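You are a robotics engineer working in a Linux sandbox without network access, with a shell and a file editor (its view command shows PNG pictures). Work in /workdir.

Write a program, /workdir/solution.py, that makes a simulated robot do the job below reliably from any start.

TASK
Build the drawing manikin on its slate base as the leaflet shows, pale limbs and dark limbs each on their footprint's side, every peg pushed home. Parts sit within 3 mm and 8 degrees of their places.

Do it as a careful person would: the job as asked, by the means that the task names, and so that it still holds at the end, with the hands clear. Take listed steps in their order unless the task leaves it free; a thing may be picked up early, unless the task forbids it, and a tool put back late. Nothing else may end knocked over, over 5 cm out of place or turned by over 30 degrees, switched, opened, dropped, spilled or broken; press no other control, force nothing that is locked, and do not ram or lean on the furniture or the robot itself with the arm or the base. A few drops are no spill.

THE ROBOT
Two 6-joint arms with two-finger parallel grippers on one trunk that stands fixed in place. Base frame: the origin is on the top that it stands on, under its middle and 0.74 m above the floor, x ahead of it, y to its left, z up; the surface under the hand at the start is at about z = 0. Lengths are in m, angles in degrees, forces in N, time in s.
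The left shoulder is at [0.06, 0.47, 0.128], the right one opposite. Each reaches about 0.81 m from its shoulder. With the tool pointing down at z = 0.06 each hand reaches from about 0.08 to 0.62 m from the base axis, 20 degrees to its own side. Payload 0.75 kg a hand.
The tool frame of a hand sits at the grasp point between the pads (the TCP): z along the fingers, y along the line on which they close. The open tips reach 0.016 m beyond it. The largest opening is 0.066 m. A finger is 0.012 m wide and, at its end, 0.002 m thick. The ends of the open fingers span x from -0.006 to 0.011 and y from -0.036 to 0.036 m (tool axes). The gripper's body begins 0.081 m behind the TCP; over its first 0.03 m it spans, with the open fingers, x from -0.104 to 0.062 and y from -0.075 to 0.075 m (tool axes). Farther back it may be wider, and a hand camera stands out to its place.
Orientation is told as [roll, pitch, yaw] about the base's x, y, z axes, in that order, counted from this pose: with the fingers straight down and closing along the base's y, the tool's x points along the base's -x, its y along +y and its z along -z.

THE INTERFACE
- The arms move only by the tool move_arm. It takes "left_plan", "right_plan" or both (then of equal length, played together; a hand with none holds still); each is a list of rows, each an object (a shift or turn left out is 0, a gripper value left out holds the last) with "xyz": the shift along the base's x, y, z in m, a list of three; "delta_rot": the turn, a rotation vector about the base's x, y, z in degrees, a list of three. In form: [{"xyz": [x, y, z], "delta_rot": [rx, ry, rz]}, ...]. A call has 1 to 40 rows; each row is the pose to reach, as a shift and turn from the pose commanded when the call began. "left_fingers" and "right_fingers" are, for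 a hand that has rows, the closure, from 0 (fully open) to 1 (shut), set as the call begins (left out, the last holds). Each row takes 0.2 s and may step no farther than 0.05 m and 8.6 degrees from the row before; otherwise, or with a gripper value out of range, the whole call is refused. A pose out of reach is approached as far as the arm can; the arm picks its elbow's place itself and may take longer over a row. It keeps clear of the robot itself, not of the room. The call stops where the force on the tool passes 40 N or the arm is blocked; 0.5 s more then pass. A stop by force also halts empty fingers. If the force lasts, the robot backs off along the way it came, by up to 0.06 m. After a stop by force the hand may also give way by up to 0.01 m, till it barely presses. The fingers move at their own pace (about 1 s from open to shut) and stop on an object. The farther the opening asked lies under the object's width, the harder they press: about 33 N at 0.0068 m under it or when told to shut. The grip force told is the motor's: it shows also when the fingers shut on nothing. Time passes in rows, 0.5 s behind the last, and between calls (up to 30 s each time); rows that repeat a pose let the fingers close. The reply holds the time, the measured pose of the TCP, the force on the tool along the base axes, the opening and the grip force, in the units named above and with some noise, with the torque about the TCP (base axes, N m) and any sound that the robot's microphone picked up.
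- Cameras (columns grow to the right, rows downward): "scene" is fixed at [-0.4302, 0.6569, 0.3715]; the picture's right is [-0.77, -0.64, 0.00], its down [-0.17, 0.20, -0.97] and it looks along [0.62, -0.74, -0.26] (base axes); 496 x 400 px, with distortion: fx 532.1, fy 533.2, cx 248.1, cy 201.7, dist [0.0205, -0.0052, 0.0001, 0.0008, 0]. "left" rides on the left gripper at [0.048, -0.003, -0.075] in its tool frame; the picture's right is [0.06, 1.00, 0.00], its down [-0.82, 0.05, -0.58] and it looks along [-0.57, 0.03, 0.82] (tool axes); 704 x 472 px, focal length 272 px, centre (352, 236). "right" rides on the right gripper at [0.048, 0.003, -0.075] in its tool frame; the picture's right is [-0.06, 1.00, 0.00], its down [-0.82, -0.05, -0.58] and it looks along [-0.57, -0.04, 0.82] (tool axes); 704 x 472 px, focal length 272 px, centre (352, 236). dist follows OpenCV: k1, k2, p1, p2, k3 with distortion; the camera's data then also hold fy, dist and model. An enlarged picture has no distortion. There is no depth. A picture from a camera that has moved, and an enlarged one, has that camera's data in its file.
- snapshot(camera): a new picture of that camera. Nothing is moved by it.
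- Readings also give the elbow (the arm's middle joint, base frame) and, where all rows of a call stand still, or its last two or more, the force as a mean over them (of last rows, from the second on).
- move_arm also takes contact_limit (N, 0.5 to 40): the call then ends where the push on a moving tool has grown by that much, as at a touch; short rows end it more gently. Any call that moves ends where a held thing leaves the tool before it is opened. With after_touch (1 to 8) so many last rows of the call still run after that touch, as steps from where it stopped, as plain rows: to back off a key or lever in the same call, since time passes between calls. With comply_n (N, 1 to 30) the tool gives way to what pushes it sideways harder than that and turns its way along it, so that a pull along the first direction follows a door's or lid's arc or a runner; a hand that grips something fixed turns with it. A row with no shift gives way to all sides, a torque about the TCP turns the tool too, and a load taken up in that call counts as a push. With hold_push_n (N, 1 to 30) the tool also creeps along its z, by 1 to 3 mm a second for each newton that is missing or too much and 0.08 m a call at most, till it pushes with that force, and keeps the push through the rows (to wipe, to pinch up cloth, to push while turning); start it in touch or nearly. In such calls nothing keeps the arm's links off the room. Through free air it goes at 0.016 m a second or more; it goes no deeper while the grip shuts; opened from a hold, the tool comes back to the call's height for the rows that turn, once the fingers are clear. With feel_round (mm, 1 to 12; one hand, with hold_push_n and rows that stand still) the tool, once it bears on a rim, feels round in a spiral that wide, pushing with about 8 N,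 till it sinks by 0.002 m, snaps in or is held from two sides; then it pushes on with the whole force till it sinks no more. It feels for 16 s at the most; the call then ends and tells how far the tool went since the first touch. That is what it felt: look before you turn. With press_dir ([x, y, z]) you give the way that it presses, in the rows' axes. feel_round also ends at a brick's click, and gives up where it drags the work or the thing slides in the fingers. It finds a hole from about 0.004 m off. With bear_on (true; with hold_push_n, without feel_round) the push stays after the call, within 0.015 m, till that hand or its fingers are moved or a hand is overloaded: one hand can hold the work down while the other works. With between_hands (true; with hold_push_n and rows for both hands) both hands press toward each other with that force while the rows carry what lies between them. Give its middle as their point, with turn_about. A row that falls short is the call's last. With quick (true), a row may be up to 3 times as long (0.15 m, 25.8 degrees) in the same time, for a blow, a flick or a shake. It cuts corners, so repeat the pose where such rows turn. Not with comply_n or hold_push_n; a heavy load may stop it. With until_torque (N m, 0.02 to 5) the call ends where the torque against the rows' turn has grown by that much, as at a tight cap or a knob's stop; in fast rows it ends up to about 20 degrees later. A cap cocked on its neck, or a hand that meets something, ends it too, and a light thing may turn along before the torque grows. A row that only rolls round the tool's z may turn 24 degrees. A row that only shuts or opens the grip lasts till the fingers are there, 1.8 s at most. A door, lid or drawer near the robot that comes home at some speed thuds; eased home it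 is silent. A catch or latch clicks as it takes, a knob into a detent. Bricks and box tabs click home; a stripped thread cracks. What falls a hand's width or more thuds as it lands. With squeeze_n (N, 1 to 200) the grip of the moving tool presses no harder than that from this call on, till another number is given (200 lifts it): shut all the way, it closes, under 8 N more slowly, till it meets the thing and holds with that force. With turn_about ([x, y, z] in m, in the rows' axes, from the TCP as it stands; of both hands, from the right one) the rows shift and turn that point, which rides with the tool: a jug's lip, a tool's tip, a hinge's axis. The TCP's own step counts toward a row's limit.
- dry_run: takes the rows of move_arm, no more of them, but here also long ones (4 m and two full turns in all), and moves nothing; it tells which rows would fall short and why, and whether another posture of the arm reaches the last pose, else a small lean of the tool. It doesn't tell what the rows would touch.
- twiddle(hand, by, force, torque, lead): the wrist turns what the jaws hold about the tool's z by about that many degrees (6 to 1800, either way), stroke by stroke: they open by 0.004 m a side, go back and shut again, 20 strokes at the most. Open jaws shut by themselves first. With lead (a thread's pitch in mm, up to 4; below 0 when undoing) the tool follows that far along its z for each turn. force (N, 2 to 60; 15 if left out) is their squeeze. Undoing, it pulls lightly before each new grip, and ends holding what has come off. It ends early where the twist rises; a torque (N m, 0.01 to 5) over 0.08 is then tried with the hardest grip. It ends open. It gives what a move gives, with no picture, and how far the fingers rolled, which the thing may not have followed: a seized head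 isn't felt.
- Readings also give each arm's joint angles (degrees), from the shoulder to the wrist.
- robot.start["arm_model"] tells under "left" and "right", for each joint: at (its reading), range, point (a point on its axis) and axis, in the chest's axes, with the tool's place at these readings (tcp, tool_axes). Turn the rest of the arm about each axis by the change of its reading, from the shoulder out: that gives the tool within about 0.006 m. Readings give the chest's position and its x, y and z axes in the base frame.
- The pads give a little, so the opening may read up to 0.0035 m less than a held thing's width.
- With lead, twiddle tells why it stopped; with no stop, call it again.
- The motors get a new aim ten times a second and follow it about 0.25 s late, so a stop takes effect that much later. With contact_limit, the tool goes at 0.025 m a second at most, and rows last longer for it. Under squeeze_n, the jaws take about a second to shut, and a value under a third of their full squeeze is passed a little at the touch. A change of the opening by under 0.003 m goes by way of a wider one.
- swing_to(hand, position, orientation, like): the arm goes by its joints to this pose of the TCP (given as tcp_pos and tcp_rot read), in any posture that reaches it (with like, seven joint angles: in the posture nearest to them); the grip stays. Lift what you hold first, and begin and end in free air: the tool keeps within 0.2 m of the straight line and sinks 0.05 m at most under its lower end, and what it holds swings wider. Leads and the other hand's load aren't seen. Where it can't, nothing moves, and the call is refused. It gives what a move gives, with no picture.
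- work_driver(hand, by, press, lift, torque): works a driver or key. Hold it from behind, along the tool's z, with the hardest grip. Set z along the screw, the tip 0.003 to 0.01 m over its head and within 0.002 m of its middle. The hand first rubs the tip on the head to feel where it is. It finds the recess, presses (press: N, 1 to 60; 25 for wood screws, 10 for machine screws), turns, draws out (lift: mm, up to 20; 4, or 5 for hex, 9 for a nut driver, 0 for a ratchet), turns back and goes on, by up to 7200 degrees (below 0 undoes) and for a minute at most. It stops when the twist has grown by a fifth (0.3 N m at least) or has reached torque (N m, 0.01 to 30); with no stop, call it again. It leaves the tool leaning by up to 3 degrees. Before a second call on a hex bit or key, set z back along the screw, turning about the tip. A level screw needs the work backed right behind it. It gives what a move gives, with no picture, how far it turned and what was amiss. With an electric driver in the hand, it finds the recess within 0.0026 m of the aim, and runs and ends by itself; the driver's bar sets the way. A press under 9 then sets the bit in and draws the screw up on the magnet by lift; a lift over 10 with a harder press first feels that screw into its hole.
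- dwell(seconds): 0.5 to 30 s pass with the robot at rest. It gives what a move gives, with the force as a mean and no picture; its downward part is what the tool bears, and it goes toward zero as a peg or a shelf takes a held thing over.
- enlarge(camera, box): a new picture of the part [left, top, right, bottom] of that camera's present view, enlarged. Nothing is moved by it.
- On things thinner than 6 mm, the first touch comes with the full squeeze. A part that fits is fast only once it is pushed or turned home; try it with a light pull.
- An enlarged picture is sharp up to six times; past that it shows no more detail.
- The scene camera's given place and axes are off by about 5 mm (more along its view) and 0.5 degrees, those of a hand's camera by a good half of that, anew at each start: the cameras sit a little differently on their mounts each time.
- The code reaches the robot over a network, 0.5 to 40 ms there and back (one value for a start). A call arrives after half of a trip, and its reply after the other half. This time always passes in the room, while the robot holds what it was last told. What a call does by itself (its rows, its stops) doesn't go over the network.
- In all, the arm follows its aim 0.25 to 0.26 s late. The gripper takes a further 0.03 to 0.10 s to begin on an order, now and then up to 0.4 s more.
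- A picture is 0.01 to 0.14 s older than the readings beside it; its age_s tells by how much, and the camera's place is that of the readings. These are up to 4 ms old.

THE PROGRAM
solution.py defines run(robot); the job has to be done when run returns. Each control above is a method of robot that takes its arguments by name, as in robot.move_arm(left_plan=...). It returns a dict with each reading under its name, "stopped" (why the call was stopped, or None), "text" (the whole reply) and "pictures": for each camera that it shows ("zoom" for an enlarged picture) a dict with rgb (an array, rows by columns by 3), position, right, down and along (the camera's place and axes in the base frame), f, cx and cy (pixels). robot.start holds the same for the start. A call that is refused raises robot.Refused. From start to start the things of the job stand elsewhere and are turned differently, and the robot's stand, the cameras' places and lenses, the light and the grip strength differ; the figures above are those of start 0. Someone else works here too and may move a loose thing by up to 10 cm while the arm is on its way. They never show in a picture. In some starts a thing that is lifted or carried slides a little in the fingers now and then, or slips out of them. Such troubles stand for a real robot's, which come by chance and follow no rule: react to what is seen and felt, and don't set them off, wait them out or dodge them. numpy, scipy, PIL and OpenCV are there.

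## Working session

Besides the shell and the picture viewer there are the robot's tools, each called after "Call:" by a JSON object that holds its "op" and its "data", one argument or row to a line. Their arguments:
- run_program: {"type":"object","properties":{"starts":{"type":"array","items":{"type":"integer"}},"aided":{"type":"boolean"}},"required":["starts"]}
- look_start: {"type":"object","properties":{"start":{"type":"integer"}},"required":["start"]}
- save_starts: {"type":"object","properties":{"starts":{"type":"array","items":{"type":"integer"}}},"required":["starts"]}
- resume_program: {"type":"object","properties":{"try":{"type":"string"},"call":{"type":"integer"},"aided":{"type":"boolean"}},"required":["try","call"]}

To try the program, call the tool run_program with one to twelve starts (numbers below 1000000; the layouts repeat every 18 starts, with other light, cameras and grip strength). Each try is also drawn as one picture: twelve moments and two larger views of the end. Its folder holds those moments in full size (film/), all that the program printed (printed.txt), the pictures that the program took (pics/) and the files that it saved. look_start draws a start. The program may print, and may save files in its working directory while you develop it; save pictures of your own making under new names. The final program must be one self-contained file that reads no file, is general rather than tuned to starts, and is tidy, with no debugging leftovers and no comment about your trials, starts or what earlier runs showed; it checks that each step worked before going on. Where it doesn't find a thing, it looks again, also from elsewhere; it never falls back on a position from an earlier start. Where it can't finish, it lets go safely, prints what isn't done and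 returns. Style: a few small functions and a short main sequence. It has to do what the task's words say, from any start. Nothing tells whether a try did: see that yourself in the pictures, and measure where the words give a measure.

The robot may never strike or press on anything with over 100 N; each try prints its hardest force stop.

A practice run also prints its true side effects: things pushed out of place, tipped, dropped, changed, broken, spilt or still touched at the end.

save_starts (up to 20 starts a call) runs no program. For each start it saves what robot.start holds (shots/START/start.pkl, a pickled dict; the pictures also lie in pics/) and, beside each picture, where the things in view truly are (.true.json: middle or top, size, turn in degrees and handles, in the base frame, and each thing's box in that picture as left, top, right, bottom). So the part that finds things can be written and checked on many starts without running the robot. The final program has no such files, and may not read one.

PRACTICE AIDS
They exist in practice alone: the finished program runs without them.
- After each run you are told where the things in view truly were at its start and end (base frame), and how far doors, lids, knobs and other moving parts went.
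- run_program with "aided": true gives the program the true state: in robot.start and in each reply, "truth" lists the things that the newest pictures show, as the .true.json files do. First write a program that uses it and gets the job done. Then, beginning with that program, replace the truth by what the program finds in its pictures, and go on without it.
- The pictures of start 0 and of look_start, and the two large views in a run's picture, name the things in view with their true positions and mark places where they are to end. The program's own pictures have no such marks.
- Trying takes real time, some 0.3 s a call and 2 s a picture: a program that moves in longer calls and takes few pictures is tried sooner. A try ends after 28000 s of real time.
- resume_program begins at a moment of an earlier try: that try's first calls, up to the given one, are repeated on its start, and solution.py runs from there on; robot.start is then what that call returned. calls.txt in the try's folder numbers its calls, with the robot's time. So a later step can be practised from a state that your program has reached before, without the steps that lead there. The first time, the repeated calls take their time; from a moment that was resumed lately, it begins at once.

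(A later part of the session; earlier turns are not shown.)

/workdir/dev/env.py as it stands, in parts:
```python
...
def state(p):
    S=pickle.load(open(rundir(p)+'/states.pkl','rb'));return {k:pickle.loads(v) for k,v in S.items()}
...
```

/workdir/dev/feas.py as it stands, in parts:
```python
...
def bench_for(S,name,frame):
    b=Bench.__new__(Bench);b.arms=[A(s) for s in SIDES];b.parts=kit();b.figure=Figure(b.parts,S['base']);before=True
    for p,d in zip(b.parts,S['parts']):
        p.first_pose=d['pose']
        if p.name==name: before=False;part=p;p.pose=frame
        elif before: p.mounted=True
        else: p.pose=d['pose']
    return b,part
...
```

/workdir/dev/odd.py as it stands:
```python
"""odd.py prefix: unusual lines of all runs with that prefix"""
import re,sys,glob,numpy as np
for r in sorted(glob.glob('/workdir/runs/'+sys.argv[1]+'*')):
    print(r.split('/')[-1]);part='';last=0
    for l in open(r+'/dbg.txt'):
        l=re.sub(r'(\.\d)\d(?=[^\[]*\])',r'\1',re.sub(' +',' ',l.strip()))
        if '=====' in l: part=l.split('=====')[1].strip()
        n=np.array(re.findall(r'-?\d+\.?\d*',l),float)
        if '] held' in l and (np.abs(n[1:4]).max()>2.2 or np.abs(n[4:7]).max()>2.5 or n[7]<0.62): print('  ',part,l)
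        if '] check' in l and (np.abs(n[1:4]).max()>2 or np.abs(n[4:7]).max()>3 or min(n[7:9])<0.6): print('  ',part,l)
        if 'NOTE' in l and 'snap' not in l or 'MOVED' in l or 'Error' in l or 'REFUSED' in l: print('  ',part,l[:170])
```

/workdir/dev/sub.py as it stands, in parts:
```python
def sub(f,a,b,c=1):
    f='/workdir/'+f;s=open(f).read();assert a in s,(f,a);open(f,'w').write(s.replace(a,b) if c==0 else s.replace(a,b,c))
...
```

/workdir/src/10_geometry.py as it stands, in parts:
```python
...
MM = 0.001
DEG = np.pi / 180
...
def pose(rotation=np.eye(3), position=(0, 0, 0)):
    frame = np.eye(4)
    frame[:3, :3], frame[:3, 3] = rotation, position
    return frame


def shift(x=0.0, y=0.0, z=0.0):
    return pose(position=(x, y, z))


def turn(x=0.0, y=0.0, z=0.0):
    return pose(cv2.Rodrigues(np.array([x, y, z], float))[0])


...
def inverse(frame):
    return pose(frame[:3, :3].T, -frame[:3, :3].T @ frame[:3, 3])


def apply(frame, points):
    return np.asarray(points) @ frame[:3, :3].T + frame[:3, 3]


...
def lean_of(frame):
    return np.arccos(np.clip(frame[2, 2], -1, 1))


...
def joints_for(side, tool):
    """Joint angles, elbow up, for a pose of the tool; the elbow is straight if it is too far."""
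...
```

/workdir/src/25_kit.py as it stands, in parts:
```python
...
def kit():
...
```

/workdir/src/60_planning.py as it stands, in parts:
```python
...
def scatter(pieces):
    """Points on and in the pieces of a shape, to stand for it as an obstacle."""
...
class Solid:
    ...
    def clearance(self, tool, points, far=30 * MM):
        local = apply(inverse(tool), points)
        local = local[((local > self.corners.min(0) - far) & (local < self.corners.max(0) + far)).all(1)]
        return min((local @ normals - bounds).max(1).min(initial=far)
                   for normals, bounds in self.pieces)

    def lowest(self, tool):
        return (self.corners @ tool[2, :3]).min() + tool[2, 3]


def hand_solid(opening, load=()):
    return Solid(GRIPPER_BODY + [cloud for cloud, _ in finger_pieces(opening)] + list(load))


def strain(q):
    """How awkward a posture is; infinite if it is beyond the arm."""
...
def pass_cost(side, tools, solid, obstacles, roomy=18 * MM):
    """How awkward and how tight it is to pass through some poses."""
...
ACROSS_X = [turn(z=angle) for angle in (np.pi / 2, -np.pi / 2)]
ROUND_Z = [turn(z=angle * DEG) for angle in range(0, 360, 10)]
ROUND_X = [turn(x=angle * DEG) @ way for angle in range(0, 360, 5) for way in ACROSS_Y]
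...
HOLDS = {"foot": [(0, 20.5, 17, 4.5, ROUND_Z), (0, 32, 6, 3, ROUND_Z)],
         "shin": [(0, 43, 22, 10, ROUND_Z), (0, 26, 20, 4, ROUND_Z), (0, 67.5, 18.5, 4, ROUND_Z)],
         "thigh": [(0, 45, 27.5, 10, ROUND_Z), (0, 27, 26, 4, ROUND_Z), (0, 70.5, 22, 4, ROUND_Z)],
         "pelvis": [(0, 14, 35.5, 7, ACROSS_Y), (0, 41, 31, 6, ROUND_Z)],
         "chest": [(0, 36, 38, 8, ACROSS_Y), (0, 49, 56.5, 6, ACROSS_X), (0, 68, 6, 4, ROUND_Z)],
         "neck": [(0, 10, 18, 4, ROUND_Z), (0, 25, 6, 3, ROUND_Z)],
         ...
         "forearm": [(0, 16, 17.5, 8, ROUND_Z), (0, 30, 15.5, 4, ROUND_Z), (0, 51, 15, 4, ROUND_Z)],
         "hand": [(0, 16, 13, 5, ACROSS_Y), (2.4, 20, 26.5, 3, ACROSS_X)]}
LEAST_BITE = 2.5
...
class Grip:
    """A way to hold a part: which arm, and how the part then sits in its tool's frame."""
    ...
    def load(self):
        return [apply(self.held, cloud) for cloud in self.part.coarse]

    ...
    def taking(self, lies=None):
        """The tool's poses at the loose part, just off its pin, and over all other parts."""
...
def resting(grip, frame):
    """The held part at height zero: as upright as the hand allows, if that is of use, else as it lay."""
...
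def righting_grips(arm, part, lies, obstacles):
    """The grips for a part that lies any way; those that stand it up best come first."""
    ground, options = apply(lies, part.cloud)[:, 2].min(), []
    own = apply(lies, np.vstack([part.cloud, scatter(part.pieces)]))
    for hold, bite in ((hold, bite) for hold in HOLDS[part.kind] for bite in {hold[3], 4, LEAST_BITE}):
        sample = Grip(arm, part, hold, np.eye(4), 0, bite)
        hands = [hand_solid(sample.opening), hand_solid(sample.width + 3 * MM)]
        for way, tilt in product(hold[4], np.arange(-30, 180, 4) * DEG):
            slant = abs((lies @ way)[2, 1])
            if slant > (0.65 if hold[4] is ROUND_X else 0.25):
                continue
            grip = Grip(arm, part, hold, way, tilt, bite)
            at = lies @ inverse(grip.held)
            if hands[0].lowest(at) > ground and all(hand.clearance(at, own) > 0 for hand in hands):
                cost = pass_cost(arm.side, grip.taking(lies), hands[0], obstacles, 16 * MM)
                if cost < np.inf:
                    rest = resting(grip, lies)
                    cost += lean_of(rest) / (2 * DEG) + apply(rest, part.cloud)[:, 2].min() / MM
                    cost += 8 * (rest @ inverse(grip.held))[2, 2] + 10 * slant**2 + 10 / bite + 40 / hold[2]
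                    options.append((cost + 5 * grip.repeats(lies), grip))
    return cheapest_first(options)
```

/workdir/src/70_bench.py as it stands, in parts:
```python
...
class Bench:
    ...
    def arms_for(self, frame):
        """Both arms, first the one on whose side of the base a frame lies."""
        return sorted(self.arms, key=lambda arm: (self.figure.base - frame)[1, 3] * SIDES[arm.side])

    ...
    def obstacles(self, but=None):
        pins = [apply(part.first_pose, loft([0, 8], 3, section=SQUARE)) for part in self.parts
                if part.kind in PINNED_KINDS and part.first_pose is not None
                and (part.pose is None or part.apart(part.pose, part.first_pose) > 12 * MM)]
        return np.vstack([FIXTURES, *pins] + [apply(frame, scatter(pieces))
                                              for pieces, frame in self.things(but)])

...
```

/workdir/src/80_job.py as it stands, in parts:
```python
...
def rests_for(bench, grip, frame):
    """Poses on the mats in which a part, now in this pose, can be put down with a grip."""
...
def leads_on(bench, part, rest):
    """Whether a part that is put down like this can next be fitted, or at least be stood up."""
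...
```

```bash
cd /workdir && cat src/20_shapes.py src/25_kit.py; cat dev/fallen.py | head -50; cat dev/x7.py
```

```text
# ---------------------------------------------------------------- shapes of the kit
# A shape is a list of convex pieces, each a cloud of points. Measures are given in mm.
# A part's origin is the mouth of its socket, with z up and x toward the dark side.

_ANGLES = np.linspace(0, 2 * np.pi, 48, endpoint=False)
ROUND = np.stack([np.cos(_ANGLES), np.sin(_ANGLES)], 1)
SQUARE = np.array([[1.0, 1.0], [-1.0, 1.0], [-1.0, -1.0], [1.0, -1.0]])


def loft(z, rx, ry=None, x=0, y=0, section=ROUND, smooth=False):
    """Rings of the given half widths and centres, stacked along z."""
    rings = np.stack(np.broadcast_arrays(z, rx, rx if ry is None else ry, x, y), 1).astype(float)
    if smooth:
        count = len(rings)
        rings = CubicSpline(np.arange(count), rings)(np.linspace(0, count - 1, 3 * count - 2))
    xy = rings[:, None, 1:3] * section + rings[:, None, 3:5]
    return np.dstack([xy, np.repeat(rings[:, :1], len(section), 1)]).reshape(-1, 3) * MM


def barrel(*args, **kwargs):
    return loft(*args, **kwargs, smooth=True)


def ball(z, radius, bottom, top, x=0):
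    """A ball that is cut off flat below and above."""
    ends = np.arcsin(np.clip(np.array([bottom - z, top - z]) / radius, -1, 1))
    latitude = np.linspace(*ends, 15)
    return loft(z + radius * np.sin(latitude), radius * np.cos(latitude), x=x)


def slab(half_x, half_y, bottom, top, rounding):
    corners = loft([bottom + rounding, top - rounding], half_x - rounding, half_y - rounding,
                   section=SQUARE)
    bead = ball(0, rounding, -rounding, rounding)[::2]
    outward = np.sign(corners - corners.mean(0))
    return np.vstack([c + bead[(bead * o > -1e-9).all(1)] for c, o in zip(corners, outward)])


def peg(z, x=0, length=10.5, section=ROUND):
    return loft([z, z + length - 1.3, z + length], [3, 3, 1.68], x=x, section=section)


_SHIN = barrel([0, 11.9, 25.8, 39.6, 52.4, 58.6, 62.1],
               [6.67, 7.66, 9.57, 11.05, 10.64, 9.47, 7.69]).reshape(-1, len(ROUND), 3)
SHAPES = {
    "foot": [barrel([0, 2.9, 7.2, 10.6, 15], [9.5, 10, 9.9, 8.95, 7.3],
                    [22.4, 23.25, 20.8, 14.65, 6.9], y=[-10.2, -9.9, -8.2, -3, 0.4]),
             ball(20.1, 8.45, 13.2, 26), peg(26)],
    "shin": [np.vstack(_SHIN[:4]), np.vstack(_SHIN[3:6]), np.vstack(_SHIN[5:]),
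             ball(67.55, 9.2, 60, 74), peg(74)],
    "thigh": [barrel([0, 10, 25.1, 41.8, 55.3, 60.7, 64.1],
                     [8.33, 10.34, 12.41, 13.74, 13.07, 11.72, 9.63]),
              ball(70.3, 10.92, 61.5, 78), peg(78)],
    "pelvis": [barrel([0, 6.85, 16, 24.1, 30.2], [28, 29.84, 28.65, 24.07, 17.2],
                      [14.4, 17.2, 17.7, 15.75, 12.5]),
               ball(39.2, 15.43, 26.8, 50), peg(50, section=SQUARE)],
    "chest": [barrel([0, 14, 30.1, 45, 53, 59.1, 62.7],
                     [15.94, 22.04, 27.31, 28.37, 27.22, 18.45, 6.07],
                     [12.24, 15.58, 18.88, 18.31, 16.41, 12, 6.05]),
              slab(53, 7, 32, 40, 3.1), peg(62),
              peg(40, 43, 15.3, SQUARE), peg(40, -43, 15.3, SQUARE)],
    "neck": [barrel([0, 4.7, 12.2, 18], [7.61, 9.13, 8.71, 6.95]), peg(18)],
    "head": [barrel([0, 8.1, 17.7, 28.6, 36.65, 42.2, 44.3],
                    [7.13, 11.92, 14.87, 16.01, 13.51, 8.21, 0.5])],
    "upper arm": [ball(9, 12, 0, 21),
                  barrel([9, 16.3, 25.7, 37.2, 46.9], [7.2, 8.64, 8.93, 7.98, 6.17],
                         y=9)[:, [2, 0, 1]],
                  ball(9, 9.47, 0, 15.5, x=54), peg(15.5, 54)],
    "forearm": [barrel([0, 8.35, 18.7, 32.1, 46], [7, 8.67, 8.7, 7.23, 5.74]),
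                ball(50.8, 7.45, 44.8, 56), peg(56)],
    "hand": [barrel([0, 8.3, 17.6, 28.2, 34.7, 38.1], [6.05, 9.67, 10.92, 10.03, 6.81, 2.94],
                    [6.07, 6.62, 5.93, 4.31, 3.13, 1.89]),
             barrel([9, 16.1, 23], [3.24, 2.63, 2.03], x=[6.24, 12.07, 13.59])],
}
BASE_PIECES = [(slab(64.8, 54.9, 0, 22.1, 3.2), "slate"),
               (loft([22.2], 12.6, 26.25, x=-17, y=-10), "print"),
               (loft([22.2], 12.6, 26.25, x=17, y=-10), "print"),
               (peg(22, -17, 8.1, SQUARE), "pale"), (peg(22, 17, 8.1, SQUARE), "dark")]
MAT_TOP = 9 * MM

# One finger in the tool's frame, with y counted from half the opening.
FINGER_BLADE = MM * np.array([[8.84, 0, 16.44], [-0.98, -0.1, 16.18], [8.62, 1.59, 17.09],
                              [-22.17, 5.83, -41.46], [19.08, 25.22, -35.99], [19.4, 7.9, -36]])
FINGER_KNUCKLE = loft([7, 38], 9, 15, x=14, y=-50)[:, [0, 2, 1]]


def finger_pieces(width, pieces=(FINGER_BLADE, FINGER_KNUCKLE)):
    return [((piece + [0, width / 2, 0]) * [1, side, 1], "finger")
            for piece in pieces for side in (1, -1)]


# ---------------------------------------------------------------- the parts and their places

# The leaflet's order: each kind with the place of its socket on the dark side (x, z in mm).
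LEAFLET = [("foot", 17, 22), ("shin", 17, 48), ("thigh", 17, 122), ("pelvis", 0, 200),
           ("chest", 0, 250), ("neck", 0, 312), ("head", 0, 330), ("upper arm", 43, 290),
           ("forearm", 97, 305.5), ("hand", 97, 361.5)]
# These kinds slide home and keep some play (three shifts in mm, three turns); the others snap.
PLAY = {"pelvis": (0.3, 0.3, 0.2, 0.3, 0.4, 0.8), "upper arm": (0.15, 0.15, 0.2, 0.5, 0.7, 1.5),
        "forearm": (0.15, 0.15, 0.2, 0.5, 0.5, 0.01), "hand": (0.15, 0.15, 0.2, 0.7, 0.7, 8)}
OUTBOARD_KINDS = ("forearm", "hand")
ROUND_KINDS = ("shin", "thigh", "neck", "head", "forearm")


def beads_in(cloud):
    """Balls (x, y, z and radius) that roughly fill a convex piece."""
    faces = ConvexHull(cloud).equations
    grid = np.array(list(product(*np.linspace(cloud.min(0), cloud.max(0), 15).T)))
    balls = np.c_[grid, -(grid @ faces[:, :3].T + faces[:, 3]).max(1)]
    balls, beads = balls[balls[:, 3] > 0.45 * balls[:, 3].max()], []
    while len(balls):
        beads.append(balls[balls[:, 3].argmax()])
        extent = np.linalg.norm(balls[:, :3] - beads[-1][:3], axis=1) + balls[:, 3]
        balls = balls[extent > 1.4 * beads[-1][3] + MM]
    return np.array(beads)


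class Part:
    """One part: its shape, its place on the base, and where it was last seen lying loose."""

    def __init__(self, kind, tone, place):
        self.kind, self.tone, self.place = kind, tone, place
        self.name = f"{tone} {kind}" if place[0, 3] else kind
        self.pieces = [(cloud, tone) for cloud in SHAPES[kind]]
        self.coarse = [cloud if len(cloud) < 50 else cloud[::3] for cloud in SHAPES[kind]]
        self.cloud = np.vstack(self.coarse)
        volumes = [ConvexHull(cloud).volume for cloud in self.coarse]
        self.volume = sum(volumes)
        self.middle = np.average([cloud.mean(0) for cloud in self.coarse], 0, volumes)
        self.beads = np.vstack([beads_in(cloud) for cloud in self.coarse])
        sole = self.cloud[self.cloud[:, 2] < 0.1 * MM]
        self.steady = 0.6 * np.arctan2(np.ptp(sole, axis=0)[:2].min() / 2, self.middle[2])
        self.round = kind in ROUND_KINDS
        self.peg_length = {"foot": 8, "upper arm": 15.3}.get(kind, 10.5) * MM
        self.carrier = None  # the part on whose peg it goes
        self.pose = self.first_pose = None  # while it is loose
        self.taken_at = []  # the tool's poses in all tries to pick it up
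        self.mounted = self.snapped = self.home = False

    def note(self, frame):
        """Notes where it is; of the poses that look alike, always the same one."""
        self.pose = max((frame @ twist for twist in self.alike()), key=lambda f: f[0, 0] - f[1, 0])
        if self.first_pose is None and lean_of(frame) < 8 * DEG:
            self.first_pose = self.pose

    def stands(self, frame):
        """Whether it comes to stand upright if it is let go in this pose."""
        return lean_of(frame) < self.steady

    def rests_on(self, other):
        return self is other or (self.carrier is not None and self.carrier.rests_on(other))

    def alike(self, step=15 * DEG):
        """The turns about its axis after which it looks the same."""
        if not self.round:
            step = np.pi if self.kind in ("pelvis", "chest") else 2 * np.pi
        return [turn(z=angle) for angle in np.arange(0, 2 * np.pi - 1e-6, step)]

    def apart(self, one, other):
        """How far its points lie from each other in two poses, at most."""
        points = self.cloud[::7] * ([0, 0, 1] if self.round else 1)
        return min(np.linalg.norm(apply(one @ twist, points) - apply(other, points), axis=1).max()
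                   for twist in self.alike(2 * np.pi))


def kit():
    parts = []
    for kind, x, z in LEAFLET:
        for tone, side in (("pale", -1), ("dark", 1)) if x else (("pale", 0),):
            # Elbows point outward and thumbs inward.
            about = np.pi * ((kind, tone) in (("upper arm", "pale"), ("hand", "dark")))
            parts.append(Part(kind, tone, shift(side * x * MM, 0, z * MM) @ turn(z=about)))
    for number, part in enumerate(parts[2:], 2):
        part.carrier = min(parts[:number], key=lambda other: np.linalg.norm(
            apply(other.place, other.cloud) - part.place[:3, 3], axis=1).min())
    return parts


# offline check of see_fallen on the drop experiment: python3 dev/fallen.py run...
exec(open('/workdir/dev/env.py').read())
import time
def dbg(*a): pass
def cases(run):
    S=state(run);pics,truth,D=pictures(run);name=None;out=[];survey=[]
    for line in open(rundir(run)+'/dbg.txt'):
        m=re.match(r'\[(\d+)\] (.*)',line)
        if not m: continue
        n,t=int(m[1]),m[2]
        if t.startswith('====='): name=' '.join(t.split()[1:-1])
        elif t.startswith('DROP'): out.append((name,[]))
        elif t.startswith('VIEW'): out[-1][1].append(n)
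        elif t.startswith('SURVEY'): survey.append(n)
    return S[min(S)],pics,out,survey
def tname(p): return ('%s manikin %s'%(p.tone,p.kind)) if p.place[0,3] else 'manikin '+p.kind
if __name__=='__main__':
  for run in sys.argv[1:]:
    S,pics,out,survey=cases(run);parts={p.name:p for p in kit()};res={}
    for p,d in zip(parts.values(),S['parts']): p.pose=d['pose']
    for name,calls in out:
        part=parts[name];views=[cal_view(pics[c],S) for c in calls]
        if not views: continue
        known=[(BASE_PIECES,S['base'])]+[(p.pieces,p.pose) for p in parts.values() if p is not part and p.pose is not None]
        t0=time.time();frame,belief=see_fallen(views,part,known);t=pics[calls[-1]]['truth'][tname(part)]
        if frame is None: print(run[-8:],name,calls,'NONE');continue
        V=np.vstack([c for c,_ in part.pieces]);e=(apply(frame,(V.min(0)+V.max(0))/2)-t['centre'])*1e3
        bad=np.abs(e).max()>8 or abs(lean_of(frame)/DEG-t['tilt'])>4 or belief<0.65
        print(run[-8:],name,calls,'belief %.2f lean %.0f true %d'%(belief,lean_of(frame)/DEG,t['tilt']),np.round(e,1),'%.0fs'%(time.time()-t0),'BAD' if bad else '',flush=True)
        part.pose=frame;res[name]=(calls,frame,known)
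    pickle.dump(res,open('/tmp/fallen_%s.pkl'%os.path.basename(run),'wb'))
_take=take;_rnd=[None];_dropped=set()
def take(bench,grip):
    if _rnd[0] is None: _rnd[0]=np.random.default_rng(int(abs(bench.arms[0].offset[0])*1e7))
    _take(bench,grip);arm=grip.arm;first=grip.part.name not in _dropped;_dropped.add(grip.part.name)
    if first and _rnd[0].random()<0.4:
        arm.go(shift(*_rnd[0].normal(size=2)*.008,_rnd[0].uniform(-.02,0.02))@arm.goal)
        arm.grip(OPEN);arm.robot.dwell(seconds=2);arm.grip(0);arm.adrift=True
        raise Trouble('injected drop')
```

```bash
cd /workdir && export OMP_NUM_THREADS=1; ls /tmp/fallen_* ; cat > dev/hand1.py <<'EOF'
import sys; runs=sys.argv[1:]; sys.argv=sys.argv[:1]
exec(open('/workdir/dev/feas.py').read())
for run in runs:
    S=state(run);S=S[min(S)]
    for name,(calls,frame,known) in pickle.load(open('/tmp/fallen_%s.pkl'%run,'rb')).items():
        if 'hand' not in name or lean_of(frame)<.2: continue
        b,part=bench_for(S,name,frame);ob=b.obstacles(but=part);lies=frame
        print(run,name,np.round(frame,3))
        ground=apply(lies, part.cloud)[:, 2].min()
        own = apply(lies, np.vstack([part.cloud, scatter(part.pieces)]))
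        arm=b.arms_for(frame)[0]
        for hold in HOLDS['hand']:
          for bite in {hold[3],4,LEAST_BITE}:
            sample = Grip(arm, part, hold, np.eye(4), 0, bite)
            hands = [hand_solid(sample.opening), hand_solid(sample.width + 3 * MM)]
            for way in hold[4]:
                slant = abs((lies @ way)[2, 1])
                if slant>.5: continue
                for tilt in (50,70,90,110,130):
                    grip = Grip(arm, part, hold, way, tilt*DEG, bite);at = lies @ inverse(grip.held)
                    print(hold[:4],bite,'slant %.2f'%slant,tilt,'low %.1f'%((hands[0].lowest(at)-ground)*1e3),[round(h.clearance(at,own)*1e3,1) for h in hands],pass_cost(arm.side, grip.taking(lies), hands[0], ob, 16 * MM))
EOF
python3 dev/hand1.py 036_start5 2>&1 | head -60
```

```text
/tmp/fallen_036_start10.pkl
/tmp/fallen_036_start13.pkl
/tmp/fallen_036_start4.pkl
/tmp/fallen_036_start5.pkl
/tmp/fallen_036_start6.pkl
/tmp/fallen_036_start8.pkl
036_start5 pale hand [[ 0.96 -0.08 -0.26  0.06]
 [ 0.25 -0.16  0.95  0.27]
 [-0.12 -0.98 -0.13  0.02]
 [ 0.    0.    0.    1.  ]]
(2.4, 20, 26.5, 3) 2.5 slant 0.12 50 low -22.1 [np.float64(4.5), np.float64(1.5)] inf
(2.4, 20, 26.5, 3) 2.5 slant 0.12 70 low -0.9 [np.float64(4.6), np.float64(1.6)] inf
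(2.4, 20, 26.5, 3) 2.5 slant 0.12 90 low 0.3 [np.float64(4.5), np.float64(1.6)] inf
(2.4, 20, 26.5, 3) 2.5 slant 0.12 110 low -1.2 [np.float64(4.5), np.float64(1.5)] inf
(2.4, 20, 26.5, 3) 2.5 slant 0.12 130 low -2.4 [np.float64(4.5), np.float64(1.5)] inf
(2.4, 20, 26.5, 3) 2.5 slant 0.12 50 low -235.0 [np.float64(4.5), np.float64(1.5)] inf
(2.4, 20, 26.5, 3) 2.5 slant 0.12 70 low -255.0 [np.float64(4.6), np.float64(1.6)] inf
(2.4, 20, 26.5, 3) 2.5 slant 0.12 90 low -256.2 [np.float64(4.5), np.float64(1.6)] inf
(2.4, 20, 26.5, 3) 2.5 slant 0.12 110 low -245.5 [np.float64(4.5), np.float64(1.5)] inf
(2.4, 20, 26.5, 3) 2.5 slant 0.12 130 low -205.2 [np.float64(4.5), np.float64(1.5)] inf
(2.4, 20, 26.5, 3) 3 slant 0.12 50 low -22.4 [np.float64(4.5), np.float64(1.5)] inf
(2.4, 20, 26.5, 3) 3 slant 0.12 70 low -1.4 [np.float64(4.6), np.float64(1.6)] inf
(2.4, 20, 26.5, 3) 3 slant 0.12 90 low -0.2 [np.float64(4.6), np.float64(1.6)] inf
(2.4, 20, 26.5, 3) 3 slant 0.12 110 low -1.7 [np.float64(4.6), np.float64(1.6)] inf
(2.4, 20, 26.5, 3) 3 slant 0.12 130 low -2.8 [np.float64(4.5), np.float64(1.6)] inf
(2.4, 20, 26.5, 3) 3 slant 0.12 50 low -234.6 [np.float64(4.5), np.float64(1.5)] inf
(2.4, 20, 26.5, 3) 3 slant 0.12 70 low -254.5 [np.float64(4.6), np.float64(1.6)] inf
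(2.4, 20, 26.5, 3) 3 slant 0.12 90 low -255.7 [np.float64(4.6), np.float64(1.6)] inf
(2.4, 20, 26.5, 3) 3 slant 0.12 110 low -245.1 [np.float64(4.6), np.float64(1.6)] inf
(2.4, 20, 26.5, 3) 3 slant 0.12 130 low -204.9 [np.float64(4.5), np.float64(1.6)] inf
(2.4, 20, 26.5, 3) 4 slant 0.12 50 low -23.1 [np.float64(8.1), np.float64(1.6)] inf
(2.4, 20, 26.5, 3) 4 slant 0.12 70 low -2.6 [np.float64(8.2), np.float64(1.7)] inf
(2.4, 20, 26.5, 3) 4 slant 0.12 90 low -1.6 [np.float64(8.2), np.float64(1.7)] inf
(2.4, 20, 26.5, 3) 4 slant 0.12 110 low -3.1 [np.float64(8.2), np.float64(1.7)] inf
(2.4, 20, 26.5, 3) 4 slant 0.12 130 low -4.1 [np.float64(8.1), np.float64(1.7)] inf
(2.4, 20, 26.5, 3) 4 slant 0.12 50 low -233.8 [np.float64(8.1), np.float64(1.6)] inf
(2.4, 20, 26.5, 3) 4 slant 0.12 70 low -253.6 [np.float64(8.2), np.float64(1.7)] inf
(2.4, 20, 26.5, 3) 4 slant 0.12 90 low -254.7 [np.float64(8.2), np.float64(1.7)] inf
(2.4, 20, 26.5, 3) 4 slant 0.12 110 low -244.2 [np.float64(8.2), np.float64(1.7)] inf
(2.4, 20, 26.5, 3) 4 slant 0.12 130 low -204.2 [np.float64(8.1), np.float64(1.7)] inf
```

```bash
cd /workdir && export OMP_NUM_THREADS=1; cat > dev/hand2.py <<'EOF'
import sys; runs=sys.argv[1:]; sys.argv=sys.argv[:1]
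exec(open('/workdir/dev/feas.py').read())
for run in runs:
    S=state(run);S=S[min(S)]
    for name,(calls,frame,known) in pickle.load(open('/tmp/fallen_%s.pkl'%run,'rb')).items():
        if 'hand' not in name or lean_of(frame)<.2: continue
        b,part=bench_for(S,name,frame);ob=b.obstacles(but=part);lies=frame
        print(run,name,np.round(frame[:3].ravel(),3))
        ground=apply(lies, part.cloud)[:, 2].min()
        arm=b.arms_for(frame)[0];hold=HOLDS['hand'][1]
        for way in hold[4]:
          for tilt in (70,90,110):
            grip = Grip(arm, part, hold, way, tilt*DEG, 2.5);T=grip.taking(lies);h=hand_solid(grip.opening)
            if T[0][2,2]<0: print(tilt,'low %.1f'%((h.lowest(T[0])-ground)*1e3),[round(strain(joints_for(arm.side,t)),1) for t in T],[round(1e3*h.clearance(t,ob),1) for t in T],np.round(joints_for(arm.side,T[0])/DEG))
EOF
python3 dev/hand2.py 036_start5 036_start10 036_start13 036_start4 036_start6 036_start8 2>&1 | head -60; cat src/70_bench.py
```

```text
036_start5 pale hand [ 0.96 -0.08 -0.26  0.06  0.25 -0.16  0.95  0.27 -0.12 -0.98 -0.13  0.02]
70 low -0.9 [np.float64(7.2), np.float64(6.1), inf] [np.float64(-21.5), np.float64(-21.6), np.float64(2.2)] [-93. -42. 172.   7.  22. 155.]
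90 low 0.3 [inf, inf, inf] [np.float64(-15.2), np.float64(-14.8), np.float64(30.0)] [-83. -26. 158.  -9.  40. 178.]
110 low -1.2 [inf, inf, inf] [np.float64(10.8), np.float64(19.1), np.float64(30.0)] [ -81.  -10.  145.   -9.   57. -179.]
036_start10 dark hand [ 0.43  0.2  -0.88  0.08  0.88  0.14  0.46 -0.37  0.22 -0.97 -0.12  0.02]
70 low -1.5 [np.float64(0.6), np.float64(0.5), np.float64(0.2)] [np.float64(-17.1), np.float64(-15.3), np.float64(18.9)] [132. -16. 158. -23.  62.  -4.]
90 low -0.4 [np.float64(2.2), np.float64(1.7), np.float64(0.7)] [np.float64(-21.1), np.float64(-21.3), np.float64(3.6)] [119. -40. 166. -18.  54. -24.]
110 low -2.0 [inf, inf, inf] [np.float64(-21.6), np.float64(-21.5), np.float64(-5.1)] [ 68. -56. 171.  15.  52. -96.]
# ---------------------------------------------------------------- the figure so far

class Figure:
    """The base and the parts that are mounted on it, each with its play on its peg."""

    def __init__(self, parts, base, play=()):
        self.parts, self.base, self.play = parts, base, dict(play)

    def mounted(self):
        return [part for part in self.parts if part.mounted]

    def seat(self, part):
        """The pose in which a part sits squarely on its carrier."""
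        if part.carrier is None:
            return self.base @ part.place
        return self.pose(part.carrier) @ inverse(part.carrier.place) @ part.place

    def pose(self, part):
        return self.seat(part) @ nudge(self.play[part]) if part in self.play else self.seat(part)

    def things(self):
        return [(BASE_PIECES, self.base)] + [(part.pieces, self.pose(part)) for part in self.mounted()]

    def sights(self, views):
        things = self.things()
        return [(view, view.bodies(things)) for view in views]

    def shows(self, views, part):
        """How well the views bear out a mounted part, or the base if the part is None."""
        return support(self.sights(views), [([None] + self.mounted()).index(part)])

    def fitted(self, views, part, doubt=4.0, tipping=0.4):
        """The figure as the views show it, sought within some mm of doubt round a part's place."""
        spreads = {other: np.array(PLAY.get(other.kind, (0.2,) * 6)) for other in self.mounted()
                   if other.kind in PLAY or other is part}
        for other, spread in spreads.items():
            spread[2] = 2.5 if other is part else spread[2]
            spread[4] = tipping if other.kind == "pelvis" else spread[4]
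        spread = np.ravel(np.array([(doubt,) * 3 + (0.3, 0.3, 0.5), *spreads.values()]) * MM_DEG)

        def varied(values):
            first, *others = np.pad(values, (0, len(spread) - len(values))).reshape(-1, 6)
            base = self.base @ part.place @ nudge(first) @ inverse(part.place)
            return Figure(self.parts, base, zip(spreads, others))

        def scene(values):
            return varied(values).sights(views)

        rough = fit(scene, spread[:12], reach=60, blurs=(4,))
        return varied(fit(scene, spread, np.pad(rough, (0, len(spread) - len(rough)))))

    def refound(self, view):
        """The figure with its base where a wide view shows it, also if it was pushed aside."""
        pieces = [(apply(inverse(self.base) @ frame, cloud), tone)
                  for pieces, frame in self.things()[:5] for cloud, tone in pieces]
        steps = product(np.linspace(-0.1, 0.1, 7), np.linspace(-0.1, 0.1, 7), (0, -0.3, 0.3))
        for x, y, yaw in sorted(steps, key=lambda step: np.linalg.norm(step * np.array([1, 1, 0.2]))):
            guess = shift(x, y) @ levelled(self.base, 0) @ turn(z=yaw)
            base = fit_thing([view], pieces, guess, (12, 12, 2, 0.3, 0.3, 6), 40)[0]
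            if Figure(self.parts, base).shows([view], None) > 0.55:
                return Figure(self.parts, base)
        raise Trouble("the base is not in sight")


# ---------------------------------------------------------------- what is where

# Points of an arm's own side to look at (x, y), each with the tool's tilt in degrees.
NEAR_VIEWS = [(0.08, 0.3, -20), (0.15, 0.15, -5), (0.16, 0.25, -5), (0.19, 0.32, -18)]
FAR_VIEWS = [(0.03, 0.14, -5), (0.12, 0.03, 20), (0.28, 0.04, 15), (0.3, 0.18, 0), (0.4, 0.32, 0),
             (0.28, 0.42, -10), (0.45, 0.52, 0), (0.22, 0.6, -10)]
PINNED_KINDS = ("shin", "thigh", "neck", "head", "forearm", "hand")  # the mats have pins for them


class Bench:
    """The arms and what they have seen of the figure and the loose parts."""

    def __init__(self, robot):
        self.arms = [Arm(robot, side) for side in SIDES]
        self.parts = kit()
        self.figure = None
        self.grip = None  # of the hand that is at work

    def arms_for(self, frame):
        """Both arms, first the one on whose side of the base a frame lies."""
        return sorted(self.arms, key=lambda arm: (self.figure.base - frame)[1, 3] * SIDES[arm.side])

    def undone(self):
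        return [part for part in self.parts if not part.home]

    def things(self, but=None):
        loose = [(part.pieces, part.pose) for part in self.parts if part.pose is not None]
        return [thing for thing in self.figure.things() + loose
                if but is None or thing[0] is not but.pieces]

    def obstacles(self, but=None):
        pins = [apply(part.first_pose, loft([0, 8], 3, section=SQUARE)) for part in self.parts
                if part.kind in PINNED_KINDS and part.first_pose is not None
                and (part.pose is None or part.apart(part.pose, part.first_pose) > 12 * MM)]
        return np.vstack([FIXTURES, *pins] + [apply(frame, scatter(pieces))
                                              for pieces, frame in self.things(but)])

    def move(self, arm, goal, load=(), opening=None):
        path = route(arm.side, arm.goal, goal, hand_solid(OPEN, load), self.obstacles())
        arm.play(path + [goal], opening)
        if arm.adrift:
            arm.swing(goal)

    def park(self, arm):
        if np.abs(change(arm.goal, rest_pose(arm.side))).max() > 0.01:
            self.move(arm, rest_pose(arm.side))

    def travel(self, arm, goal, load=(), opening=None):
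        """Takes a hand through free air to a pose, once the other hand is out of the way."""
        self.park(next(other for other in self.arms if other is not arm))
        self.move(arm, goal, load, opening)

    def face(self, arm, point, away, swerves, tilt):
        """Takes a hand to where it sees a point, about from one of the wanted sides (degrees)."""
        hand, obstacles, options = hand_solid(OPEN), self.obstacles(), []
        for swerve, aside, lean in product(swerves, range(-45, 46, 15), range(-20, 41, 10)):
            tool = vantage(arm.side, point, (swerve + aside) * DEG, (tilt + lean) * DEG, away)
            if hand.lowest(tool) > OVER_PARTS:
                cost = pass_cost(arm.side, [tool], hand, obstacles, 45 * MM)
                options.append((cost + (aside / 10) ** 2 + (lean / 10) ** 2, tool))
        for tool in cheapest_first(options)[:1]:
            self.travel(arm, tool, opening=OPEN)
            return True
        return False

    def survey(self, arms, places):
        """Looks over the arms' own sides of the table and notes the parts that stand there."""
        views = {arm: [arm.look() for x, y, tilt in places
                       if self.face(arm, np.array([x, y * SIDES[arm.side], 0.02]), 0.3, [0], tilt)]
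                 for arm in arms}
        for part in self.parts:
            if places is NEAR_VIEWS and part.pose is not None and self.arms_for(part.pose)[0] in arms:
                part.pose = None
        largest_first = sorted(self.parts, key=lambda part: -part.volume)
        for least, part in product((0.75, 0.6), largest_first):
            if part.pose is None and not part.mounted:
                frame, belief = surest(see_part(views[arm], part, self.things(), ON_A_MAT) for arm in arms)
                if belief > least:
                    dbg('seen',part.name,belief,chk(None,part,frame))
                    part.note(frame)
        return views

    def examine(self, part, frame):
        """Looks closely, from several sides, at what may be a part, and notes how it lies."""
        arm = self.arms_for(frame)[0]
        around = apply(frame, part.middle) + box(*[(-45, 45)] * 2, (0,))
        views = [arm.look(around) for swerve, tilt in ((-70, 20), (0, -15), (70, 20))
                 if self.face(arm, around.mean(0), 0.24, [swerve], tilt)]
        frame, belief = see_fallen(views, part, self.things(but=part))
        if frame is not None: dbg('examined',part.name,belief,lean_of(frame)/DEG,chk(arm,part,frame))
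        part.pose = None
        if belief > 0.6:
            part.note(frame)

    def search(self, part):
        """Looks for a part, standing or fallen, first on the mats and then all round."""
        side = self.figure.base @ part.place if part.first_pose is None else part.first_pose
        for places, arm in product((NEAR_VIEWS, FAR_VIEWS), self.arms_for(side)):
            views = self.survey([arm], places)[arm]
            frame, belief = see_fallen(views, part, self.things(but=part))
            if frame is not None: dbg('fallen',part.name,belief,lean_of(frame)/DEG,chk(arm,part,frame))
            if belief > 0.45:
                self.examine(part, frame)
            if part.pose is not None:
                return
        raise Trouble(f"the {part.name} is nowhere to be seen")

    def free_spots(self, arm, part):
        """Points of an arm's mat, between the places where the parts first stood, the freest first."""
        obstacles, spots = self.obstacles(but=part)[:, :2], []
        stood = [other.first_pose[:2, 3] for other in self.parts
                 if other.first_pose is not None and self.arms_for(other.first_pose)[0] is arm]
        between = [(2 * a + b) / 3 for a, b in product(stood, stood)]
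        for spot in sorted(between, key=lambda spot: -np.linalg.norm(obstacles - spot, axis=1).min()):
            if all(np.linalg.norm(spot - other) > 25 * MM for other in spots):
                spots.append(spot)
        return spots
```

```bash
cd /workdir && export OMP_NUM_THREADS=1; cat dev/sub.py; python3 - <<'EOF'
exec(open('/workdir/dev/sub.py').read())
sub('src/60_planning.py','''ROUND_Z = [turn''','''NEAR_X = [turn(z=angle * DEG) @ way for angle in range(-12, 13, 4) for way in ACROSS_X]
ROUND_Z = [turn''')
sub('src/60_planning.py','(2.4, 20, 26.5, 3, ACROSS_X)]','(2.4, 20, 26.5, 3, NEAR_X), (0, 3, 16, 3, NEAR_X)]')
sub('src/60_planning.py','np.arange(-30, 180, 4)','np.arange(-178, 180, 4)')
EOF
(timeout 550 python3 dev/feas.py 036_start5 > /tmp/f5.txt 2>&1 &  timeout 550 python3 dev/feas.py 036_start10 > /tmp/f10.txt 2>&1; wait); cat /tmp/f5.txt /tmp/f10.txt
```

```text
def sub(f,a,b,c=1):
    f='/workdir/'+f;s=open(f).read();assert a in s,(f,a);open(f,'w').write(s.replace(a,b) if c==0 else s.replace(a,b,c))
def between(f,a,b,new):
    f='/workdir/'+f;s=open(f).read();i=s.index(a);j=s.index(b,i) if b else len(s);open(f,'w').write(s[:i]+new+s[j:])
_start5 pale hand [ 63. 271.] axis 105  R 98(98 w26) rest#5 [ 31. 172.  17.] 18s
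_start5 pale thigh [208. 232.] axis 94  R 0(62 w28) rest#0 [ 73. 193.   9.] 9s
_start5 pale forearm [115. 211.] axis 176  R 0(54 w18) rest#0 [ 73. 193.   9.] 6s
_start5 dark forearm [ 164. -116.] axis -168  R 0(54 w18) rest#0 [ 133. -239.    9.] 6s
_start5 chest [ 276. -227.] axis 134  R 0(58 w56) rest#0 [ 200. -254.    9.] 3s
_start5 dark thigh [312. -42.] axis -50  R 86(102 w26) rest#0 [ 121. -124.   20.] 10s
_start5 dark foot [  88. -135.] axis -36  R 25(86 w17) rest#0 [  76. -126.   16.] 6s
start10 pale shin [185. 226.] axis 111  R 0(62 w18) rest#0 [140. 282.   9.] 7s
start10 dark thigh [ 304. -234.] axis -71  R 85(90 w26) rest#0 [  60. -170.   19.] 12s
start10 pale forearm [149. 141.] axis 93  R 0(70 w15) rest#0 [125. 259.   9.] 6s
start10 dark hand [  78. -369.] axis 152  R - R - 3s
```

```bash
cd /workdir && export OMP_NUM_THREADS=1; cat > dev/hand3.py <<'EOF'
import sys; run,name=sys.argv[1:]; sys.argv=sys.argv[:1]
exec(open('/workdir/dev/feas.py').read())
f0=pickle.load(open('/tmp/fallen_036_start5.pkl','rb'))['pale hand'][1]
S=state(run);S=S[min(S)];rng=np.random.default_rng(0)
p0=[d['pose'] for p,d in zip(kit(),S['parts']) if p.name==name][0];print(p0[:3,3])
for k in range(8):
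    frame=shift(*(p0[:2,3]+rng.normal(size=2)*.02),f0[2,3])@turn(z=k*np.pi/4)@pose(f0[:3,:3])
    b,part=bench_for(S,name,frame);ob=b.obstacles(but=part);txt='';t0=time.time()
    for arm in b.arms_for(frame):
        g=righting_grips(arm,part,frame,ob);txt+=' R -' if not g else ' R %.0f(%.0f w%.0f cam%.1f)'%(lean_of(resting(g[0],frame))/DEG,180-lean_of(g[0].held)/DEG,g[0].width*1e3,g[0].held[0,2])
        if g:
            for i,r in enumerate(rests_for(b,g[0],frame)):
                if leads_on(b,part,r): txt+=' rest#%d %s'%(i,np.round(r[:3,3]*1e3));break
            else: txt+=' norest'
            break
    print(run[-7:],name,np.round(frame[:2,3]*1000),'axis %.0f'%(np.arctan2(frame[1,2],frame[0,2])/DEG),txt,'%.0fs'%(time.time()-t0),flush=True)
EOF
(timeout 550 python3 dev/hand3.py 036_start5 "pale hand" > /tmp/f5.txt 2>&1 &  timeout 550 python3 dev/hand3.py 036_start10 "dark hand" > /tmp/f10.txt 2>&1; wait); cat /tmp/f5.txt /tmp/f10.txt
```

```text
Traceback (most recent call last):
  File "/workdir/dev/hand3.py", line 4, in <module>
    S=state(run);S=S[min(S)];rng=np.random.default_rng(0)
  File "<string>", line 45, in state
  File "<string>", line 5, in rundir
TypeError: stat: path should be string, bytes, os.PathLike or integer, not function
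Traceback (most recent call last):
  File "/workdir/dev/hand3.py", line 4, in <module>
    S=state(run);S=S[min(S)];rng=np.random.default_rng(0)
  File "<string>", line 45, in state
  File "<string>", line 5, in rundir
TypeError: stat: path should be string, bytes, os.PathLike or integer, not function
```

```bash
cd /workdir && export OMP_NUM_THREADS=1; sed -i 's/import sys; run,name/import sys; RUN,name/; s/state(run)/state(RUN)/; s/run\[-7:\]/RUN[-7:]/' dev/hand3.py
(timeout 550 python3 dev/hand3.py 036_start5 "pale hand" > /tmp/f5.txt 2>&1 &  timeout 550 python3 dev/hand3.py 036_start10 "dark hand" > /tmp/f10.txt 2>&1; wait); cat /tmp/f5.txt /tmp/f10.txt
```

```text
[0.03 0.26 0.01]
_start5 pale hand [ 34. 258.] axis 105  R 98(102 w26 cam1.0) rest#6 [ 31. 172.  18.] 21s
_start5 pale hand [ 44. 263.] axis 150  R 0(58 w26 cam-0.8) rest#0 [ 73. 194.   9.] 5s
_start5 pale hand [ 21. 268.] axis -165  R 0(58 w26 cam-0.8) rest#0 [ 73. 194.   9.] 4s
_start5 pale hand [ 58. 280.] axis -120  R 0(58 w26 cam-0.8) rest#0 [ 73. 194.   9.] 4s
_start5 pale hand [ 18. 236.] axis -75  R 98(94 w26 cam-1.0) rest#0 [171. 353.  18.] 8s
_start5 pale hand [ 19. 262.] axis -30  R 98(94 w26 cam-1.0) rest#0 [171. 353.  18.] 8s
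_start5 pale hand [-15. 257.] axis 15  R 4(62 w26 cam-0.9) rest#0 [ 71. 193.   9.] 6s
_start5 pale hand [  7. 246.] axis 60  R 98(106 w16 cam1.0) rest#13 [ 59. 205.  17.] 44s
[ 0.07 -0.28  0.01]
start10 dark hand [  71. -282.] axis 105  R 8(66 w26 cam-0.9) rest#5 [ 214. -334.   10.] 4s
start10 dark hand [  81. -277.] axis 150  R 0(58 w26 cam-0.8) rest#5 [ 212. -332.    9.] 6s
start10 dark hand [  57. -272.] axis -165  R 0(58 w26 cam-0.8) rest#5 [ 212. -332.    9.] 4s
start10 dark hand [  94. -260.] axis -120  R 98(98 w16 cam1.0) rest#13 [  64. -191.   17.] 42s
start10 dark hand [  54. -304.] axis -75  R 98(102 w26 cam1.0) rest#14 [  64. -191.   18.] 48s
start10 dark hand [  56. -278.] axis -30  R 0(58 w26 cam-0.8) rest#5 [ 212. -332.    9.] 5s
start10 dark hand [  22. -283.] axis 15  R 4(62 w26 cam-0.9) rest#5 [ 213. -333.    9.] 4s
start10 dark hand [  43. -294.] axis 60  R 98(102 w16 cam-1.0) rest#3 [ 201. -349.   17.] 14s
```

```bash
cd /workdir && sed -i 's/, (0, 3, 16, 3, NEAR_X)\]/]/' src/60_planning.py && cat src/40_arm.py; python3 dev/odd.py 037_start12 | cut -c1-200 | head -40
```

```text
# ---------------------------------------------------------------- an arm and its camera

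OPEN = 66 * MM
STIFFNESS = np.array([170.0, 170.0, 150.0, 80.0, 80.0, 40.0])  # of the joints, N m per radian
SLACK = np.array([0.1, 0.06, 0.06, 0.15, 0.15, 0.2]) * DEG  # smaller moves are not urged fully
WIDE_BOX = [132, 0, 572, 295]  # the part of a hand's picture that the fingers leave mostly free


def read_pose(reply, side):
    rotation = Rotation.from_euler("xyz", reply[side + "_tcp_rot"], degrees=True).as_matrix()
    return pose(rotation, reply[side + "_tcp_pos"]) @ turn(y=np.pi)


def camera_pose(picture):
    axes = np.stack([picture["right"], picture["down"], picture["along"]], 1)
    return pose(Rotation.from_matrix(axes).as_matrix(), picture["position"])


def straight(start, end, step=25 * MM, angle=6 * DEG):
    """Poses along a straight line, without its start."""
    six = change(start, end)
    count = int(max(np.linalg.norm(six[:3]) / step, np.linalg.norm(six[3:]) / angle)) + 1
    return [changed(start, six * (i + 1) / count) for i in range(count)]


def trailing(q, way):
    """By how much joints at these angles stay behind their aim, by the way that they move."""
    out = wrist_radius(q)
    sag = np.array([0, 0.19 - 2.76 * out, -0.5, 0, -0.05, 0])
    friction = np.array([0.17, 1.79 * out, 0.41, 0.22, 0.22, 0.2])
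    return (sag + way * friction) * DEG


def zoom_box(lens, points, margin):
    """A box of the picture's own shape that holds these points of the camera's frame."""
    pixels = np.clip(lens.pixels(np.maximum(points, [-9, -9, 10 * MM])), 0, lens.size)
    share = np.clip(((np.ptp(pixels, axis=0) + 2 * margin) / lens.size).max(), 1 / 6, 0.95)
    half = share * lens.size / 2
    middle = np.clip((pixels.min(0) + pixels.max(0)) / 2, half, lens.size - half)
    return [int(round(edge)) for edge in (*(middle - half), *(middle + half))]


class Arm:
    """Moves in true poses: it allows for the offsets of its joints and for how they trail."""

    def __init__(self, robot, side):
        self.robot, self.side = robot, side
        self.offset = self.urge = np.zeros(6)
        self.snapped = False
        self.adrift = False  # stops and poses near the robot's body change the commanded pose
        self.white = None
        self.note(robot.start)
        self.command = self.goal = self.pose
        self.lens = View(robot.start["pictures"][side])
        self.told_mount = inverse(self.pose) @ camera_pose(robot.start["pictures"][side])
        self.mount = self.told_mount

    def note(self, reply):
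        self.joints = joints_for(self.side, read_pose(reply, self.side))
        self.width = reply[self.side + "_width"]
        self.snapped |= "snap" in str(reply.get("heard"))
        self.holds = reply[self.side + "_grip_force"] > 8 and self.width > 2.5 * MM
        self.reply = reply #dbg

    @property
    def pose(self):
        return forward(self.side, self.joints + self.offset)

    def aims(self, goals, lead=0):
        """The poses to command so that the hand passes through the goals."""
        behind, commands = self.joints, []
        for goal in goals:
            q = joints_for(self.side, goal) - self.offset
            behind = np.clip(behind, q - SLACK, q + SLACK)
            commands.append(forward(self.side, q + trailing(q, (q - behind) / SLACK) + lead))
        return commands

    def swing(self, goal):
        """Goes through free air; afterwards the commanded pose is known for certain."""
        command, = self.aims([goal])
        angles = Rotation.from_matrix((command @ turn(y=np.pi))[:3, :3]).as_euler("xyz", True)
        mirror = -SIDES[self.side]  # the left arm counts its waist and both rolls the other way
        posture = np.degrees(joints_for(self.side, command)) * (mirror, 1, 1, mirror, 1, mirror)
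        posture = np.insert(posture, 2, 0)
        self.note(self.robot.swing_to(hand=self.side, position=command[:3, 3].tolist(),
                                      orientation=angles.tolist(), like=posture.tolist()))
        self.command, self.goal, self.adrift = command, goal, False

    def plan(self, commands):
        rows, turned = [], np.zeros(3)
        for command in commands:
            step, short_way = np.split(change(self.command, command), 2)
            long_way = short_way * (1 - 2 * np.pi / max(np.linalg.norm(short_way), 1e-9))
            turned = min(short_way, long_way, key=lambda way: np.linalg.norm(way - turned))
            rows.append({"xyz": step.tolist(), "delta_rot": np.degrees(turned).tolist()})
        return {self.side + "_plan": rows}

    def reaches(self, goals):
        """Whether the arm can pass through these poses without meeting the robot itself."""
        postures = [joints_for(self.side, goal) - self.offset for goal in goals]
        way_there = np.linspace(self.joints, postures[0], 12)[1:-1]
        reply = self.robot.dry_run(**self.plan([forward(self.side, q + trailing(q, 0))
                                                for q in (*way_there, *postures)]))
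        short = re.findall(r"row (\d+)", str(reply.get(f"{self.side} hand would fall short")))
        return all(int(row) <= len(way_there) for row in short)

    def send(self, commands, opening=None):
        fingers = {} if opening is None else {
            self.side + "_fingers": float(np.clip(1 - opening / OPEN, 0, 1))}
        commands = [row for start, end in zip([self.command] + commands, commands)
                    for row in straight(start, end, 48 * MM, 8.3 * DEG)]
        for first in range(0, len(commands), 40):
            batch = commands[first:first + 40]
            reply = self.robot.move_arm(**self.plan(batch), **fingers)
            self.note(reply)
            self.command = batch[-1]
            if reply["stopped"] or "out of reach" in reply["text"]:
                self.command, self.goal, self.adrift = read_pose(reply, self.side), self.pose, True
                raise Trouble(reply["stopped"] or f"the {self.side} hand falls short")

    def play(self, goals, opening=None, lead=0):
        """Passes through these poses, one a row; the lead is added to the joints' aims."""
        self.send(self.aims(goals, lead), opening)
        self.goal = goals[-1]

    def go(self, *goals, step=20 * MM, opening=None):
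        legs = zip((self.goal,) + goals, goals)
        path = [p for start, end in legs for p in straight(start, end, step)]
        self.play(path + path[-1:], opening)
        self.urge = np.zeros(6)

    def grip(self, opening):
        self.send([self.command] * 6, opening)

    def relax(self):
        """Stops pressing on whatever the hand touches."""
        self.play([self.pose] * 2)

    def settle(self, tolerance=1.1 * MM):
        """Urges the joints on till the hand is at its goal."""
        for _ in range(6):
            if distance(self.goal, self.pose) < tolerance:
                return
            behind = joints_for(self.side, self.goal) - self.offset - self.joints
            self.urge = np.clip(self.urge + behind / 2, -0.7 * DEG, 0.7 * DEG)
            self.play([self.goal], lead=self.urge)
        if distance(self.goal, self.pose) > 3.5 * MM:
            raise Trouble(f"the {self.side} hand does not get to its place")

    def look(self, points=None, margin=20, box=WIDE_BOX):
        """A picture from the hand, enlarged round these points of the room if there are any."""
        if points is not None:
            box = zoom_box(self.lens, apply(inverse(self.pose @ self.mount), points), margin)
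        picture = self.robot.enlarge(camera=self.side, box=box)["pictures"]["zoom"]
        fingers = (finger_pieces(self.width), inverse(self.mount))
        return View(picture, self.pose @ self.mount, [fingers], self.white)


037_start12
   pale foot 53 [66] NOTE move_arm {'heard': 'thud'}
   head 460 [486] NOTE move_arm {'right hand out of reach, approached as far as the arm can': "row 1 (row 1: the arm would meet the robot's body; short by 0.004 m and 0.0 degrees)"}
   head 494 [532] MOVED dark manikin upper arm [ 132 -282 22] [ 134 -276 22] -92.00 -93.00 0
   head 494 [532] MOVED dark manikin forearm [ 189 -209 42] [ 192 -204 42] -92.00 -93.00 0
   head 494 [532] MOVED dark manikin hand [ 77 -278 28] [ 79 -271 28] 88.00 87.00 0
   head 494 [534] NOTE move_arm {'heard': 'thud'}
   pale upper arm 601 [613] NOTE move_arm {'heard': 'thud'}
   pale upper arm 622 [682] held [-0.1 0.1 0.0 -0.1 0.4 -0.4] 0.31
   pale upper arm 622 [682] held [-0.9 0.2 1.4 -2.1 20.5 -3.0] 0.29
   dark upper arm 754 [768] NOTE move_arm {'heard': 'thud'}
   pale hand 978 [993] NOTE move_arm {'heard': 'thud'}
   dark hand 1045 [1057] NOTE move_arm {'right hand out of reach, approached as far as the arm can': "row 3 (row 3: the arm would meet the robot's body; short by 0.004 m and 0.0 degrees)"}
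```

View /tmp/a.png

```text
The path /tmp/a.png does not exist. Please provide a valid path.
```

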